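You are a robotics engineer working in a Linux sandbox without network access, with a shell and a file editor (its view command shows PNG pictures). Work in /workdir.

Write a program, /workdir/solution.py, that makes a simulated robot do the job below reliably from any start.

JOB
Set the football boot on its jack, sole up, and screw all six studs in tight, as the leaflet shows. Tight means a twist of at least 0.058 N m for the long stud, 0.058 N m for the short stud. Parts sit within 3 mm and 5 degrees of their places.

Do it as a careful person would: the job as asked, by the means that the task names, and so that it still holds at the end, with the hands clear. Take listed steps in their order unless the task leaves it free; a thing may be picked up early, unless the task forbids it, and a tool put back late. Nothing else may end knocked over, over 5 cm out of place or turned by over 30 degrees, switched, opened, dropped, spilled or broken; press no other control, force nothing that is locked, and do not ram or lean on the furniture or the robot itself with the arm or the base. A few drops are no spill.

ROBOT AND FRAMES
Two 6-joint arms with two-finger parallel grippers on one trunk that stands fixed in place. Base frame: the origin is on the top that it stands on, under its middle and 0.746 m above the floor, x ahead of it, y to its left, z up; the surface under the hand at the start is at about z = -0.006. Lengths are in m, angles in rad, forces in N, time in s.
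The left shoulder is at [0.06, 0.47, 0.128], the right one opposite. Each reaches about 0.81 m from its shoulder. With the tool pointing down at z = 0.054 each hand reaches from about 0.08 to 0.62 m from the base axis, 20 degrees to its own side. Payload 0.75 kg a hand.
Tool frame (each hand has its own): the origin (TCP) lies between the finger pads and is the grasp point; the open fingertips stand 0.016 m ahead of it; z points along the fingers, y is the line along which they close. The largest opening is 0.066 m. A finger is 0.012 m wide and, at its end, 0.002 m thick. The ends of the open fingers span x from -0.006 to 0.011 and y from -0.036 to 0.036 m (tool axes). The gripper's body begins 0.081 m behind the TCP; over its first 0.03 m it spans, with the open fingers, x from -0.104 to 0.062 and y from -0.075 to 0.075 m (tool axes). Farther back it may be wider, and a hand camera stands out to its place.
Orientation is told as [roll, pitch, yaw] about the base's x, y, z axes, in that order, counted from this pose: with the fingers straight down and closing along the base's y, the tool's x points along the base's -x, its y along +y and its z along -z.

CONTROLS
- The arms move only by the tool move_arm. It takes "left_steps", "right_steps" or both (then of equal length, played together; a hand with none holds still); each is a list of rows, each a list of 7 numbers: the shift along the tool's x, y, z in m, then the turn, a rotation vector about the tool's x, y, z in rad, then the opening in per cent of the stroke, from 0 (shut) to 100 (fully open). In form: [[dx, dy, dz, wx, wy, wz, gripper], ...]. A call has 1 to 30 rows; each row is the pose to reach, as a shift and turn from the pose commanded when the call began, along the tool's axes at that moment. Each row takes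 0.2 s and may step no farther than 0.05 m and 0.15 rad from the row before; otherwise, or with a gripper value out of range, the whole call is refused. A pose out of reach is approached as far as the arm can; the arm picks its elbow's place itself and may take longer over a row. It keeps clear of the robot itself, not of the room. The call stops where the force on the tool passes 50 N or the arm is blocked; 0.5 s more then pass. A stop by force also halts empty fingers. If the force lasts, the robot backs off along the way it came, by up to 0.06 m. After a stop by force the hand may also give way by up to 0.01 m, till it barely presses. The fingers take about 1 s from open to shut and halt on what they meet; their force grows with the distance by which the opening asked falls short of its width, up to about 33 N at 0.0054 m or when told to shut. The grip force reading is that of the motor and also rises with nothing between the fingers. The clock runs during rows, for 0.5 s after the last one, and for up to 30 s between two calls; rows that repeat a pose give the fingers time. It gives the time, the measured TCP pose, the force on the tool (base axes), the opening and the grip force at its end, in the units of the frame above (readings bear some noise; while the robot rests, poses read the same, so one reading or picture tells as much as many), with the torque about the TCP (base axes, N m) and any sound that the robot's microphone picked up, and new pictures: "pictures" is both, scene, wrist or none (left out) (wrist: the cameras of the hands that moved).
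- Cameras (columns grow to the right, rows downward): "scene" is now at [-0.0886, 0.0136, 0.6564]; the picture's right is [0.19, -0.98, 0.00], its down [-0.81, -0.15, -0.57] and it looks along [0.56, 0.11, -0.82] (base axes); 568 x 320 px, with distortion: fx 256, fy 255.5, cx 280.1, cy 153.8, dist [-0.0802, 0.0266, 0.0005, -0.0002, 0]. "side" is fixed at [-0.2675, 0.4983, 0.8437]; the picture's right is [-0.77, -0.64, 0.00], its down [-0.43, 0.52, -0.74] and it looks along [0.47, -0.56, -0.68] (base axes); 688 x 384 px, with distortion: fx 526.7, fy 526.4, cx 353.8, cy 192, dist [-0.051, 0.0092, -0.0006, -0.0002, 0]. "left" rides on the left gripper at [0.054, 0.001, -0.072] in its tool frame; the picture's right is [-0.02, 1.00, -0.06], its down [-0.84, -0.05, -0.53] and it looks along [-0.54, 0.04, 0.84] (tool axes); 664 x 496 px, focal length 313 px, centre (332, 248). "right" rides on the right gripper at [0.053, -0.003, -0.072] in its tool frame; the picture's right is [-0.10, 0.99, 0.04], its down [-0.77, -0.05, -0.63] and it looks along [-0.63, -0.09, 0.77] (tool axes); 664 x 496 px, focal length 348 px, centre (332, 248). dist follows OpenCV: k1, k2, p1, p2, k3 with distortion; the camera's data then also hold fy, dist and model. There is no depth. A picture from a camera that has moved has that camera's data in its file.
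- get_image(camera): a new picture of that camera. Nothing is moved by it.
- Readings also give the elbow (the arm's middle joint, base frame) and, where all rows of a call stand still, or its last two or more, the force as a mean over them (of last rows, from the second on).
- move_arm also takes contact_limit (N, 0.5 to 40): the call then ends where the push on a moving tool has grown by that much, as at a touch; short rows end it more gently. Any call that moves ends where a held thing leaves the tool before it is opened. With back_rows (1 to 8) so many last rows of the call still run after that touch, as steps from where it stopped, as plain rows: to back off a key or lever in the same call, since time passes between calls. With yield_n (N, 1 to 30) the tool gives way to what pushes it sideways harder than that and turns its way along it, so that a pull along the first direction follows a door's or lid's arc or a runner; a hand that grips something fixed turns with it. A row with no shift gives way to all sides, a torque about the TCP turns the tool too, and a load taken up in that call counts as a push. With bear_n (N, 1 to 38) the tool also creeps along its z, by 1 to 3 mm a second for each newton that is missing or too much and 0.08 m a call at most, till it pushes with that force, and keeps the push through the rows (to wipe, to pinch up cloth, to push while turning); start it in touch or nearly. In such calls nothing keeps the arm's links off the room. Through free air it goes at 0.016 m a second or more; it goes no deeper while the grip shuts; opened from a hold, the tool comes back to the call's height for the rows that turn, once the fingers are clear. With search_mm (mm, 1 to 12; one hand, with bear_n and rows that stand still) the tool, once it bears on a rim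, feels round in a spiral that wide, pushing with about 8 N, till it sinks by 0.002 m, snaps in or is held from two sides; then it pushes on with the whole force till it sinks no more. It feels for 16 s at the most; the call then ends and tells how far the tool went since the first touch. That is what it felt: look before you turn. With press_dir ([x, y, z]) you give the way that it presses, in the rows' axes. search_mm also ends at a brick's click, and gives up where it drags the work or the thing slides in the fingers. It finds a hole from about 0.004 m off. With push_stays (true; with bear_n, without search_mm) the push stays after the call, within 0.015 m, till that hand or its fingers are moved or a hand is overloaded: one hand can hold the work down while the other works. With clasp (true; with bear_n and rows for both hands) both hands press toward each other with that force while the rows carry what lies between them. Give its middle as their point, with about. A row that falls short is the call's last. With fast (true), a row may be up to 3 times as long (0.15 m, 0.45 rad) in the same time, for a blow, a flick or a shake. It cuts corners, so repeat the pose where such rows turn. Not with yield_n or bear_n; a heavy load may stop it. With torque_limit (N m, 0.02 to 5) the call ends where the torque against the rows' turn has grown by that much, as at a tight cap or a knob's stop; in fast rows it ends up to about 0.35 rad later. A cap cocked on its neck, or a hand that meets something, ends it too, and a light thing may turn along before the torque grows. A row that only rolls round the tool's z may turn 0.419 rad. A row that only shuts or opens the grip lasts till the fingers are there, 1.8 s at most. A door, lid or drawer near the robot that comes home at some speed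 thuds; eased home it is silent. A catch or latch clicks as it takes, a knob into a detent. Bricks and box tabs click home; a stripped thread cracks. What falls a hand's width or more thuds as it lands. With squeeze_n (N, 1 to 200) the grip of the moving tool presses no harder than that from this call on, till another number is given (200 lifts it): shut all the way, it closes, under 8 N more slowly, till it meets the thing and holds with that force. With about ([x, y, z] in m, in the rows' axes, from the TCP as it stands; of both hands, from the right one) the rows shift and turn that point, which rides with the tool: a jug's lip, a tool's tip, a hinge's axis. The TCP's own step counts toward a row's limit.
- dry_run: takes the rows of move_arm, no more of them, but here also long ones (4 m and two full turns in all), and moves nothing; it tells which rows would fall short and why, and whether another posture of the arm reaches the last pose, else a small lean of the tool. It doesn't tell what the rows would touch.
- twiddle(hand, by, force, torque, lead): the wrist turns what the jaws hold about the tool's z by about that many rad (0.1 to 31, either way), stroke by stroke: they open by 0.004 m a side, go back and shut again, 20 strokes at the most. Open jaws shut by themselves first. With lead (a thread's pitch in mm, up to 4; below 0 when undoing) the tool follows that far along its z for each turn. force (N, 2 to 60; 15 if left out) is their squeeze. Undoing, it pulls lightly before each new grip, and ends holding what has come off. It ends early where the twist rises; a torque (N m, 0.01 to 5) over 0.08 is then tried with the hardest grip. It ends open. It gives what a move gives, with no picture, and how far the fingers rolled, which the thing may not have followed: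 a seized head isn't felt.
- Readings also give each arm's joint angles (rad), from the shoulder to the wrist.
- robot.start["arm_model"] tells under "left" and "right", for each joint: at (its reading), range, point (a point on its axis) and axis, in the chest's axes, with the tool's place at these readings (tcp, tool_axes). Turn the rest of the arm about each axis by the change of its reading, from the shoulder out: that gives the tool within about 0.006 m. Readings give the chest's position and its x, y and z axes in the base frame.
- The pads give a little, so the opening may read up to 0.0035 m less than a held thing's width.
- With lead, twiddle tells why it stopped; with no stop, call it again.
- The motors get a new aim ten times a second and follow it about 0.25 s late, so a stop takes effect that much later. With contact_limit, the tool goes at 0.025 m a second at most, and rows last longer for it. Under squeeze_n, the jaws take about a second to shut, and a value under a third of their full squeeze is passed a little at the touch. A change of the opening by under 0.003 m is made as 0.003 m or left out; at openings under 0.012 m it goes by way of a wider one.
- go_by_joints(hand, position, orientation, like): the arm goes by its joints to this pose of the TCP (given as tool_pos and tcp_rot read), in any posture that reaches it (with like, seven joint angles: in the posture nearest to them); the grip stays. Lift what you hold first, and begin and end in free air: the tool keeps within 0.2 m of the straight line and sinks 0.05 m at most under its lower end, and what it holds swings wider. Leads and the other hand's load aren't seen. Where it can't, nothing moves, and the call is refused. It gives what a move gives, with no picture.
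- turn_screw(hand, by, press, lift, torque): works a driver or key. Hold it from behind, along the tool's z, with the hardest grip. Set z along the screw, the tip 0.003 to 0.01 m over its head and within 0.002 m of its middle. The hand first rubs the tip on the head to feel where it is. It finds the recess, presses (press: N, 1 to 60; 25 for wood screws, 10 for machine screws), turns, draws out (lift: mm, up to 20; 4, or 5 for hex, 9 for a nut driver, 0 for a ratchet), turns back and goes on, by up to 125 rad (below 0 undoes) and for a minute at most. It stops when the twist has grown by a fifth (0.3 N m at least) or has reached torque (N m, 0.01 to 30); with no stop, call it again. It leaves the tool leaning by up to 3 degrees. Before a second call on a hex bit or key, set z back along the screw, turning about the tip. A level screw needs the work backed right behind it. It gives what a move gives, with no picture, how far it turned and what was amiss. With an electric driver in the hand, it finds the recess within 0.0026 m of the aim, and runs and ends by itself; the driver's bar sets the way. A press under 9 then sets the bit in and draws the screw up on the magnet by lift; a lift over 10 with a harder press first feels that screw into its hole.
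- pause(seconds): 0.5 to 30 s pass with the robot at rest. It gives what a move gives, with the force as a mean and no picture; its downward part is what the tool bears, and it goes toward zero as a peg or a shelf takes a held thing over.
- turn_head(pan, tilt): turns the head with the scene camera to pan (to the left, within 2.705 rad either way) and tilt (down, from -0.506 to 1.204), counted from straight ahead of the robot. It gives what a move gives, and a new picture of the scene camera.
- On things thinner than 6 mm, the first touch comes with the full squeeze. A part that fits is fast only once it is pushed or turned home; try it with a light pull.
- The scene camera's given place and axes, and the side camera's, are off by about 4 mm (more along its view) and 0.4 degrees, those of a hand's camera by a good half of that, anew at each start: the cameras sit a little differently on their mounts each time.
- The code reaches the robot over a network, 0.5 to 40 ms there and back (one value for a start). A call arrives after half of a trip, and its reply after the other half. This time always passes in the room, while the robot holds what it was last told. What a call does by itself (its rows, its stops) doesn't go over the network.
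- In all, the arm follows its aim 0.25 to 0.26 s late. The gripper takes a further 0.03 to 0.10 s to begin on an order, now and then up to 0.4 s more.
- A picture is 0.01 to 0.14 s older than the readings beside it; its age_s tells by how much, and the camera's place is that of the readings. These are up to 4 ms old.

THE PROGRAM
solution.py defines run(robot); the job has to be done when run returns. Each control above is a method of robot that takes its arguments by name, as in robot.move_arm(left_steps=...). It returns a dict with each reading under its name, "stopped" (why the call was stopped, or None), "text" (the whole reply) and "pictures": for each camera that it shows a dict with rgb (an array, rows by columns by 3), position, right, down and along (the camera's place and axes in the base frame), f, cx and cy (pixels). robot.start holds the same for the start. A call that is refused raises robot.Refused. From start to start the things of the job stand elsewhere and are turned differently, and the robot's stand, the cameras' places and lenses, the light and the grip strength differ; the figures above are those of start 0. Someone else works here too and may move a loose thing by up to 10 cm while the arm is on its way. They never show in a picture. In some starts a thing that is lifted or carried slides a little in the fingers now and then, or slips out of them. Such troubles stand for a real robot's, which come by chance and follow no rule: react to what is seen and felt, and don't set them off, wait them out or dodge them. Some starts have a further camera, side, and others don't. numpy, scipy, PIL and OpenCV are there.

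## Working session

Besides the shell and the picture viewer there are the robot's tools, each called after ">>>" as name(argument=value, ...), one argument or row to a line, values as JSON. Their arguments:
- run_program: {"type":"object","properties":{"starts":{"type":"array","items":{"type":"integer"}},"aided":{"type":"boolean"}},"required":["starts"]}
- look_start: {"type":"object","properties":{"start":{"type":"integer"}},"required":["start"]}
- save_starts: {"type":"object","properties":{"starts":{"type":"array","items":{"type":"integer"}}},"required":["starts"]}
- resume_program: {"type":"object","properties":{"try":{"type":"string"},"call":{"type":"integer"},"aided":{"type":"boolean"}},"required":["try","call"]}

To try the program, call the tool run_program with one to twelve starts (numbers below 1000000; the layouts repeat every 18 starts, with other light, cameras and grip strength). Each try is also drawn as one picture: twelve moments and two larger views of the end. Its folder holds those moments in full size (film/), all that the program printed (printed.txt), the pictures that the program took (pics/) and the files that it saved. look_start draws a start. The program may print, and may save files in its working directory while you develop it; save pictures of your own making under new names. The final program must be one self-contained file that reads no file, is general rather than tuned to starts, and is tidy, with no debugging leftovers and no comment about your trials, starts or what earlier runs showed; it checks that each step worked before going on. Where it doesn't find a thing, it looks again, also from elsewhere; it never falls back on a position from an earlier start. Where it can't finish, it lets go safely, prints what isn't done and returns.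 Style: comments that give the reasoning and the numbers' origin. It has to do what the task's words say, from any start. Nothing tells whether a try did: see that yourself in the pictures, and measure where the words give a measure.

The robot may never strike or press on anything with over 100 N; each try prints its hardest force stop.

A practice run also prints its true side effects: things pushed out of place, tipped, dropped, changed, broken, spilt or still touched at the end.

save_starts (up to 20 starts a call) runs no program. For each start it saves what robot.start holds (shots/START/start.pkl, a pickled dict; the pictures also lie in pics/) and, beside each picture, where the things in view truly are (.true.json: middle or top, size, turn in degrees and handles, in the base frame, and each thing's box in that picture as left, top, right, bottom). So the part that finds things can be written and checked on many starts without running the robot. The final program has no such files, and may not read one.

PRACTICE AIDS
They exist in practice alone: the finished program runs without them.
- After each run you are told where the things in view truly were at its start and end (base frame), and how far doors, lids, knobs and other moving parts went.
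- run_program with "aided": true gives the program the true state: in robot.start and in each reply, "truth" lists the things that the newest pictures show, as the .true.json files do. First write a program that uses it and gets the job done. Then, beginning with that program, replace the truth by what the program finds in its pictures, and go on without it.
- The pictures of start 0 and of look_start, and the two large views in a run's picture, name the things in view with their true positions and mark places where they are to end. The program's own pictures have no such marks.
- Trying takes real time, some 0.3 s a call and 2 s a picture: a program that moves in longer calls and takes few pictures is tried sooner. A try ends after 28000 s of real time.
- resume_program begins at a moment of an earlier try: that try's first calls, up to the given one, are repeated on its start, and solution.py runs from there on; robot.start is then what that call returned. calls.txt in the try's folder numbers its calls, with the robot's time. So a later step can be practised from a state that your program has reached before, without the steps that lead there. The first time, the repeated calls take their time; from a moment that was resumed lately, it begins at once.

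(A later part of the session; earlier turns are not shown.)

```bash
cd /workdir && ls && wc -l src/* && cat build.sh
```

```text
__pycache__
build.sh
dev
pics
runs
shots
sol.py
solution.py
src
start0
    23 src/00_head.py
   236 src/10_geometry.py
   259 src/20_arm.py
   199 src/30_view.py
   260 src/40_bench.py
   213 src/50_boot.py
   228 src/60_studs.py
   145 src/70_workshop.py
   218 src/80_mount.py
   271 src/84_fetch.py
   243 src/86_screw.py
    55 src/90_run.py
  2350 total
#!/bin/bash
cd /workdir; cat src/[0-9]*.py > sol.py; cat sol.py "$@" > solution.py; python3 -m py_compile solution.py
```

```bash
cd /workdir && cat src/00_head.py src/10_geometry.py src/20_arm.py
```

```text
"""Set the football boot on its jack, sole up, and screw its six studs in tight."""

import functools
import itertools
import math

import cv2
import numpy as np
from scipy import ndimage
from scipy.linalg import block_diag
from scipy.optimize import least_squares
from scipy.spatial.transform import Rotation

MM = 0.001
UP = np.array([0.0, 0.0, 1.0])
LEVEL = np.eye(3)[:2]
RANDOM = np.random.default_rng(0)


class Trouble(Exception):
    """A step did not work; the message says which."""


# ---------------------------------------------------------------- geometry
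# A pose is a 4 x 4 matrix that takes a thing's own frame into the base frame.

def unit(v):
    v = np.asarray(v, float)
    return v / np.maximum(np.linalg.norm(v, axis=-1, keepdims=True), 1e-12)


def length(v):
    return float(np.linalg.norm(v))


def rot_y(angle):
    c, s = math.cos(angle), math.sin(angle)
    return np.array([[c, 0, s], [0, 1, 0], [-s, 0, c]])


def rot_z(angle):
    c, s = math.cos(angle), math.sin(angle)
    return np.array([[c, -s, 0], [s, c, 0], [0, 0, 1]])


def turn(vector):
    return Rotation.from_rotvec(vector).as_matrix()


def turn_of(matrix):
    return Rotation.from_matrix(matrix[:3, :3]).as_rotvec()


def pose(axes=np.eye(3), at=(0, 0, 0)):
    matrix = np.eye(4)
    matrix[:3, :3], matrix[:3, 3] = axes, at
    return matrix


def shift(by):
    return pose(at=by)


def raised(matrix, by):
    return shift(by * UP) @ matrix


def inverse(matrix):
    return pose(matrix[:3, :3].T, -matrix[:3, :3].T @ matrix[:3, 3])


def carry(matrix, points):
    """Points of a thing's own frame, in the frame that its pose is given in."""
    return np.asarray(points) @ matrix[:3, :3].T + matrix[:3, 3]


def axes_from(z, x):
    """Axes with this z, and with x as near to the given one as can be."""
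    z = unit(z)
    y = unit(np.cross(z, x))
    return np.column_stack([np.cross(y, z), y, z])


def heading(vector):
    return math.atan2(vector[1], vector[0])


def angle_between(a, b):
    return math.acos(np.clip(unit(a) @ unit(b), -1, 1))


def between(a, b, part):
    axes = a[:3, :3] @ turn(part * turn_of(inverse(a) @ b))
    return pose(axes, a[:3, 3] + part * (b[:3, 3] - a[:3, 3]))


def straight(a, b, step, turn_step=0.12):
    """Poses on the straight way from a to b, a itself left out."""
    way = inverse(a) @ b
    count = max(1, math.ceil(max(length(way[:3, 3]) / step, length(turn_of(way)) / turn_step)))
    return [between(a, b, k / count) for k in range(1, count + 1)]


def varied(matrix, changes):
    """One pose for each row of changes: a shift and a turn, in the pose's own axes."""
    steps = np.tile(np.eye(4), (len(changes), 1, 1))
    steps[:, :3, 3], steps[:, :3, :3] = changes[:, :3], turn(changes[:, 3:6])
    return matrix @ steps


def grid(*axes):
    return np.stack(np.meshgrid(*axes, indexing="ij"), -1)


def climb(score, start, spread, rounds=8, count=120):
    """Maximise a score of many rows of numbers at once, by sampling round the best ones."""
    best, spread = np.array(start, float), np.array(spread, float)
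    middle, top = best, -np.inf
    for _ in range(rounds):
        trials = middle + spread * RANDOM.standard_normal((count, len(best)))
        trials[0], trials[1] = best, middle
        values = score(trials)
        elite = trials[np.argsort(-values)[:max(5, count // 12)]]
        best, middle, top = elite[0], elite.mean(0), values.max()
        spread = 0.35 * spread + 0.65 * elite.std(0)
    return best, float(top)


# -------------------------------------------------------------- kinematics
# Links and ranges are those of robot.start["arm_model"]. The six angles are waist, shoulder,
# elbow, forearm roll, wrist bend and wrist roll, counted as the right arm counts them.

SHOULDER = {"left": np.array([0.06, 0.47, 0.128]), "right": np.array([0.06, -0.47, 0.128])}
UPPER_ARM, CRANK, FOREARM, HAND = 0.3059, 0.196, 0.3, 0.1998
# Inside the true ranges, and off the stretched elbow and wrist, where the arm is ill to steer.
LOWEST = np.array([-2.9, -1.6, 0.5, -2.85, 0.3, -2.85])
HIGHEST = np.array([2.9, 1.15, 3.0, 2.85, 2.08, 2.85])
OPEN = 0.066


def chain(side, q):
    """The elbow, the wrist and the tool's pose at these joint angles."""
    waist = rot_z(q[0])
    elbow = SHOULDER[side] + UPPER_ARM * (waist @ rot_y(q[1] + CRANK))[:, 2]
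    forearm = waist @ rot_y(q[1] + q[2])
    wrist = elbow + FOREARM * forearm[:, 2]
    tool = forearm @ rot_z(q[3]) @ rot_y(q[4]) @ rot_z(q[5])
    return elbow, wrist, pose(tool, wrist + HAND * tool[:, 2])


def tool_pose(side, q):
    return chain(side, q)[2]


def joints_for(side, tool):
    """The joint angles for a tool pose, elbow up; out of reach, the elbow comes out straight."""
    wrist = tool[:3, 3] - HAND * tool[:3, 2] - SHOULDER[side]
    cosine = (wrist @ wrist - UPPER_ARM ** 2 - FOREARM ** 2) / (2 * UPPER_ARM * FOREARM)
    bend = math.acos(min(1, max(-1, cosine)))
    lean = (math.atan2(math.hypot(wrist[0], wrist[1]), wrist[2])
            - math.atan2(FOREARM * math.sin(bend), UPPER_ARM + FOREARM * math.cos(bend)))
    rest = (rot_z(heading(wrist)) @ rot_y(lean + bend)).T @ tool[:3, :3]
    return np.array([heading(wrist), lean - CRANK, bend + CRANK, heading(rest[:, 2]),
                     math.acos(min(1, max(-1, rest[2, 2]))), math.atan2(rest[2, 1], -rest[2, 0])])


def in_range(q):
    return bool(np.all(q >= LOWEST) and np.all(q <= HIGHEST))


def awkwardness(q):
    """0 for an easy posture; grows by 1 for each joint that is at the end of its range."""
    room = np.minimum(q - LOWEST, HIGHEST - q)
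    return float(np.sum(np.clip(1 - room / 0.5, 0, None) ** 2) + 0.05 * q[3] ** 2)


# --------------------------------------------------------------- obstacles

def box(frame, low, high, rounding=0.0):
    """A solid between two corners in a frame, its upright edges rounded by this radius."""
    low, high = np.array(low, float), np.array(high, float)
    return frame @ shift((low + high) / 2), (high - low) / 2, rounding


def rod(a, b, radius):
    frame = pose(axes_from(np.subtract(b, a), [0.3, 1, 0.1]), a)
    return box(frame, [-radius, -radius, 0], [radius, radius, length(np.subtract(b, a))], radius)


class Solids:
    """Boxes, packed so that many points are tested against all of them at once."""

    def __init__(self, boxes):
        backs = np.array([inverse(frame) for frame, _, _ in boxes])
        self.axes, self.offsets = backs[:, :3, :3], backs[:, :3, 3:]
        self.halves = np.array([half for _, half, _ in boxes])[:, :, None]
        self.roundings = np.array([rounding for _, _, rounding in boxes])[:, None]

    def local(self, points):
        return self.axes @ np.reshape(points, (-1, 3)).T + self.offsets

    def distance(self, points):
        """From each point to the nearest solid; negative inside one."""
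        x, y, z = (np.abs(self.local(points)) - self.halves).transpose(1, 0, 2)
        x, y = x + self.roundings, y + self.roundings
        flat = np.where((x > 0) & (y > 0), np.sqrt(x * x + y * y), np.maximum(x, y))
        flat -= self.roundings
        out = np.where((flat > 0) & (z > 0), np.sqrt(flat * flat + z * z), np.maximum(flat, z))
        return out.min(0)

    def hide(self, eye, points):
        """Which points have a solid between them and the eye."""
        start = self.local(eye)
        way = self.local(points) - start + 1e-12
        first, second = (-self.halves - start) / way, (self.halves - start) / way
        enter, leave = np.minimum(first, second).max(1), np.maximum(first, second).min(1)
        return ((enter < leave) & (enter < 1) & (leave > 0)).any(0)


def finger_points(opening, sign):
    """Points on one finger in the tool frame: a wedge, as measured in pictures of the hand."""
    points = []
    for z in (16, 12, 8, 3, -3, -10, -18, -27, -37, -48, -60):
        low, high = -2 - 0.36 * (16 - z), 7.7 + 0.27 * (16 - z)
        outside = np.interp(z, [-60, -40, 0, 16], [29, 24, 7.8, 2.3])
        across = np.linspace(low, high, 3 + int((high - low) / 13))
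        points += [(x, y, z) for x in across for y in (0.1 * min(16 - z, 40), outside)]
    return (np.array(points) * MM + [0, opening / 2, 0]) * [1, sign, 1]


def hand_balls(opening):
    """The hand as rows of x, y, z and radius in the tool frame."""
    fingers = np.vstack([finger_points(opening, 1), finger_points(opening, -1)])
    body = [(x, y, -98, 20) for x in (-18, 18) for y in (-60, -30, 0, 30, 60)]     # the rail
    body += [(52, 0, -76, 11), (45, 0, -92, 13)]                                   # the camera
    body += [(x, y, z, 20) for x, z in ((-50, -112), (-70, -100), (-86, -104), (-86, -130), (-50, -140))
             for y in (-7, 7)]                                                     # the bracket
    body += [(0, 0, z, 40) for z in (-135, -165, -200)]                            # the motors
    # The farther from the tip, the coarser the points lie, so they get some thickness there.
    return np.vstack([np.column_stack([fingers, 0.06 * (0.016 - fingers[:, 2])]),
                      np.array(body) * MM])


def moved_balls(frame, balls):
    return np.column_stack([carry(frame, balls[:, :3]), balls[:, 3]])


def padded(balls, share):
    """The balls with room round them that grows with the distance from the fingertips."""
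    room = share * np.linalg.norm(balls[:, :3] - [0.003, 0, 0.016], axis=1) - 0.02 * share
    return balls + np.outer(np.maximum(room, 0), [0, 0, 0, 1])


def cheapest(choices):
    """Of rows that begin with a cost, the rest of the best one; None if all are infinite."""
    best = min(choices, key=lambda choice: choice[0], default=[math.inf])
    return best[1:] if best[0] < math.inf else None


# -------------------------------------------------------------------- arms

# How far each joint's command must lead it before it moves (rad), from slow to-and-fro steps.
FRICTION = np.array([3.5, 10.5, 6.5, 2.5, 1.5, 6.0]) * 0.001
NO_LOAD = np.zeros((0, 4))


class Arm:
    """One arm, steered by where its tool truly is.

    The joints read wrong by constant offsets, and the two long links bend a little with
    reach; `errors` holds these (6 + 2 numbers) and the camera's error on its bracket (6).
    A command must also lead the reading by the joint's sag and friction.
    """

    def __init__(self, robot, side, obstacles):
        self.robot, self.side, self.obstacles = robot, side, obstacles
        self.other = None         # the other arm
        self.errors = np.zeros(14)
        self.opening = OPEN
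        self.held = None          # the pose of what is held, in the tool frame,
        self.load = NO_LOAD       # and balls round it
        self.margin = 0.03        # kept free on the way; less once the errors are known
        self.read(robot.start)
        self.forget_command()

    def read(self, reply):
        self.reply = reply
        axes = Rotation.from_euler("xyz", reply[self.side + "_tcp_rot"]).as_matrix()
        self.as_read = pose(axes @ np.diag([-1, 1, -1]), reply[self.side + "_tool_pos"])
        self.q_read = joints_for(self.side, self.as_read)
        self.width = reply[self.side + "_width"]

    def forget_command(self):
        """The robot has moved its command by itself: count on from where the arm is."""
        self.command, self.sag = self.q_read.copy(), np.zeros(6)

    @staticmethod
    def joint_error(q, errors):
        outer = FOREARM * math.sin(q[1] + q[2])
        reach = UPPER_ARM * math.sin(q[1] + CRANK) + outer
        return errors[:6] + [0, errors[6] * (reach - 0.4), errors[7] * (outer - 0.28), 0, 0, 0]

    @property
    def q(self):
        return self.q_read + self.joint_error(self.q_read, self.errors)

    @property
    def tool(self):
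        return tool_pose(self.side, self.q)

    def send(self, commands, **options):
        """Play joint commands as rows; gives the reason if the robot stopped them."""
        for first in range(0, len(commands), 30):
            part = commands[first:first + 30]
            back = inverse(tool_pose(self.side, self.command))
            ways = [back @ tool_pose(self.side, q) for q in part]
            grip = min(100.0, 100 * self.opening / OPEN)
            rows = [[*map(float, way[:3, 3]), *map(float, turn_of(way)), grip] for way in ways]
            self.read(self.robot.move_arm(**{self.side + "_steps": rows}, **options))
            self.other.read(self.reply)     # it sags when it is handed a load
            self.command = part[-1]
            if self.reply["stopped"] or "bear_n" in options:
                self.forget_command()
                return self.reply["stopped"]
        return None

    def follow(self, path, free=True, **options):
        """Go through these true joint angles. In free air, the lag that is left tells the sag."""
        before = last = self.q_read
        lead = np.clip(self.command - self.q_read - self.sag, -FRICTION, FRICTION)
        commands = []
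        for q in path:
            wanted = q - self.joint_error(q - self.errors[:6], self.errors)
            # Steps of 3 mrad and more take up all the friction; smaller ones only a share.
            lead = np.clip(lead + (wanted - last) * FRICTION / 0.0015, -FRICTION, FRICTION)
            commands.append(wanted + self.sag + lead)
            last = wanted
        stopped = self.send(commands + commands[-1:], **options)
        if free and not stopped:
            lead, moved = self.command - self.q_read - self.sag, self.q_read - before
            expected = np.where(np.abs(moved) > 0.002, self.command - last - self.sag,
                                np.clip(lead, -FRICTION, FRICTION))
            self.sag += 0.8 * (lead - expected)
        return stopped

    def through(self, tools, **options):
        path = [joints_for(self.side, tool) for tool in tools]
        if np.abs(np.diff([self.q] + path, axis=0)).max() > 0.5:
            raise Trouble(f"the {self.side} arm cannot go straight from here")
        stopped = self.follow(path, **options)
        if stopped:
            raise Trouble(f"the {self.side} arm was {stopped}")

    def line(self, goal, step=0.015, **options):
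        self.through(straight(self.tool, goal, step), **options)

    def settle(self, goal, point=(0, 0, 0), within=1.0 * MM, along=1.5 * MM, tries=5):
        """Bring a point of the tool frame to where the goal pose has it; gives the miss.

        The wrist has far less friction than shoulder and elbow, so it alone makes the last
        corrections across the tool, at the price of a fraction of a degree.
        """
        target, sag = carry(goal, point), self.sag.copy()
        for _ in range(tries):
            # Lag that no sag explains means touch: asking for more would only press harder.
            self.sag = np.clip(self.sag, sag - 0.01, sag + 0.01)
            tool = self.tool
            miss = tool[:3, :3].T @ (target - carry(tool, point))
            if abs(miss[2]) > along or length(turn_of(inverse(tool) @ goal)) > 0.03:
                self.line(goal)
            elif length(miss[:2]) > within:
                self.swing(miss, point)
            else:
                break
        return target - carry(self.tool, point)

    def swing(self, by, point, **options):
        """Move a point across the tool (tool axes) by turning the hand about the wrist."""
        swing = turn(np.array([-by[1], by[0], 0]) / (HAND + point[2]))
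        goal = self.tool @ pose(swing, -HAND * UP) @ shift(HAND * UP)
        return self.follow([joints_for(self.side, goal)], **options)

    def roll(self, by):
        """Turn the last joint alone; such rows may be 0.419 rad long."""
        parts = np.linspace(0, by, math.ceil(abs(by) / 0.41) + 1)[1:]
        return self.send([self.command + part * np.eye(6)[5] for part in parts])

    def twist(self):
        """The torque against a forward roll as read, the joint's own friction included."""
        return float(-self.as_read[:3, 2] @ self.reply[self.side + "_wrist_torque"])

    def grip(self, opening, squeeze=200):
        """Work the fingers; gives their width. Their jolt frees the joints, so the push that
        friction was holding back is eased first."""
        lead = np.clip(self.command - self.q_read - self.sag, -FRICTION, FRICTION)
        self.opening = opening
        if opening:
            self.held, self.load = None, NO_LOAD
        self.send([self.q_read + self.sag + 0.3 * lead] * 2, squeeze_n=squeeze)
        return self.width

    def hold(self, held, balls):
        self.held, self.load = held, moved_balls(held, balls)

    def placing(self, frame):
        """The tool pose that brings what is held to this pose."""
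        return frame @ inverse(self.held)

    def effort(self, tools, solids, balls):
        """How awkward these tool poses are; infinite if one is out of reach or touches."""
        joints = [joints_for(self.side, tool) for tool in tools]
        if all(in_range(q) for q in joints) and all(
                self.clearance(q, solids, balls) > 0 for q in joints):
            return max(map(awkwardness, joints))
        return math.inf

    def clearance(self, q, solids, balls):
        """The least gap between the solids and this arm with these balls on its tool."""
        elbow, wrist, tool = chain(self.side, q)
        links = np.vstack([np.linspace(elbow, wrist, 7), 0.7 * elbow + 0.3 * SHOULDER[self.side]])
        gaps = solids.distance(np.vstack([carry(tool, balls[:, :3]), links]))
        return float(np.min(gaps - np.r_[balls[:, 3], [0.045] * len(links)]))

    def surroundings(self):
        return Solids(self.obstacles(self)), np.vstack([hand_balls(self.opening), self.load])

    def solids(self, q):
        """This arm and its load as an obstacle to the other."""
        elbow, wrist, tool = chain(self.side, q)
        half, load = self.width / 2, self.load[:, :3]
        return [rod(SHOULDER[self.side], elbow, 0.05), rod(elbow, wrist, 0.045),
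                box(tool, load.min(0, initial=0), load.max(0, initial=0)),
                box(tool, [-0.04, -0.04, -0.24], [0.04, 0.04, -0.08], 0.02),
                box(tool, [-0.106, -0.03, -0.16], [0.065, 0.03, -0.06]),
                box(tool, [-0.036, -0.077, -0.12], [0.036, 0.077, -0.06]),
                box(tool, [-0.024, -half - 0.03, -0.06], [0.033, half + 0.03, -0.02]),
                box(tool, [-0.012, -half - 0.015, -0.02], [0.021, half + 0.015, 0.016])]

    def route(self, goal, margin):
        """Joint-space corners of a clear way to the goal, or None."""
        solids, balls = self.surroundings()
        start = self.q
        ends = [(q, self.clearance(q, solids, balls) - MM) for q in (start, goal)]

        def clear(q):
            # Next to an end that is itself tight, the way need only open out gradually.
            needed = min(margin, *(gap + 2 * margin * np.abs(q - end).max() for end, gap in ends))
            return self.clearance(q, solids, balls) >= needed

        def open_way(a, b):
            count = math.ceil(span(a, b) / margin) + 1
            return all(clear(a + (b - a) * part)
                       for part in RANDOM.permutation(np.linspace(0, 1, count)))

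        def span(a, b):
            # About the farthest that any part of the arm goes: each joint's lever, in m.
            return float(np.abs(b - a) @ [0.5, 0.5, 0.4, 0.2, 0.2, 0.11])

        def shortened(corners):
            last = next(k for k in reversed(range(len(corners)))
                        if k < 2 or open_way(corners[0], corners[k]))
            return corners[:1] + (shortened(corners[last:]) if last else [])

        if open_way(start, goal):
            return [start, goal]
        # Two trees of ways grow from the ends, by short steps and by long ones, till they meet.
        trees = [[[start]], [[goal]]]
        for attempt in range(600):
            own, other = trees[attempt % 2], trees[1 - attempt % 2]
            if attempt % 4 < 2:
                tool = tool_pose(self.side, own[RANDOM.integers(len(own))][-1])
                q = joints_for(self.side, shift(RANDOM.normal(0.03 * UP, 0.025)) @ tool
                               @ pose(turn(RANDOM.normal(0, 0.08, 3))))
            else:
                q = start + (goal - start) * RANDOM.uniform(-0.1, 1.1)
                q += min(1.0, 0.15 + attempt / 200) * RANDOM.normal(0, [0.5, 0.3, 0.4, 0.7, 0.5, 0.9])
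                q[1:3] -= RANDOM.uniform(0, 0.25, 2)        # there is more room higher up
            q = np.clip(q, LOWEST, HIGHEST)
            branch = min(own, key=lambda path: span(path[-1], q))
            if not (clear(q) and open_way(branch[-1], q)):
                continue
            own.append(branch + [q])
            for facing in sorted(other, key=lambda path: span(path[-1], q))[:3]:
                if open_way(q, facing[-1]):
                    corners = own[-1] + facing[::-1]
                    return shortened(corners[::-1] if attempt % 2 else corners)
        return None

    def travel(self, goal, pace=1.0):
        """Go to a tool pose by a clear way."""
        q = joints_for(self.side, goal)
        reached = length(tool_pose(self.side, q) - goal) < MM
        corners = reached and (self.route(q, self.margin) or self.route(q, self.margin / 2))
        if not corners:
            raise Trouble(f"the {self.side} arm finds no clear way")
        path = []
        for a, b in zip(corners, corners[1:]):
            fine = np.linspace(a, b, 201)
            tools = np.array([tool_pose(self.side, q) for q in fine])
            # Rows needed for each fine step, with room under the limits of 0.05 m and 0.15 rad.
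            steps = np.diff(tools, axis=0)
            rows = np.maximum(np.linalg.norm(steps[:, :3, 3], axis=1) / 0.034,
                              np.linalg.norm(steps[:, :3, :3], axis=(1, 2)) / 2 ** 0.5 / 0.115)
            rows = np.r_[0, np.cumsum(np.maximum(rows, np.abs(b - a).max() / 200 / 0.25))] / pace
            marks = np.linspace(0, rows[-1], math.ceil(rows[-1]) + 1)
            marks = np.r_[0.3 * marks[1:2], marks[1:]]      # a short first row takes up friction
            path += [a + (b - a) * part for part in np.interp(marks, rows, np.linspace(0, 1, 201))]
        stopped = self.follow(path) if path else None
        if stopped:
            raise Trouble(f"the {self.side} arm was {stopped}")

    def park(self):
        """Out to its own side, where it hides nothing and is in nobody's way."""
        place = SHOULDER[self.side] + [0.24, 0, 0.14]
        if length(self.tool[:3, 3] - place) > 0.04:
            self.travel(pose(np.diag([-1.0, 1, -1]), place))
```

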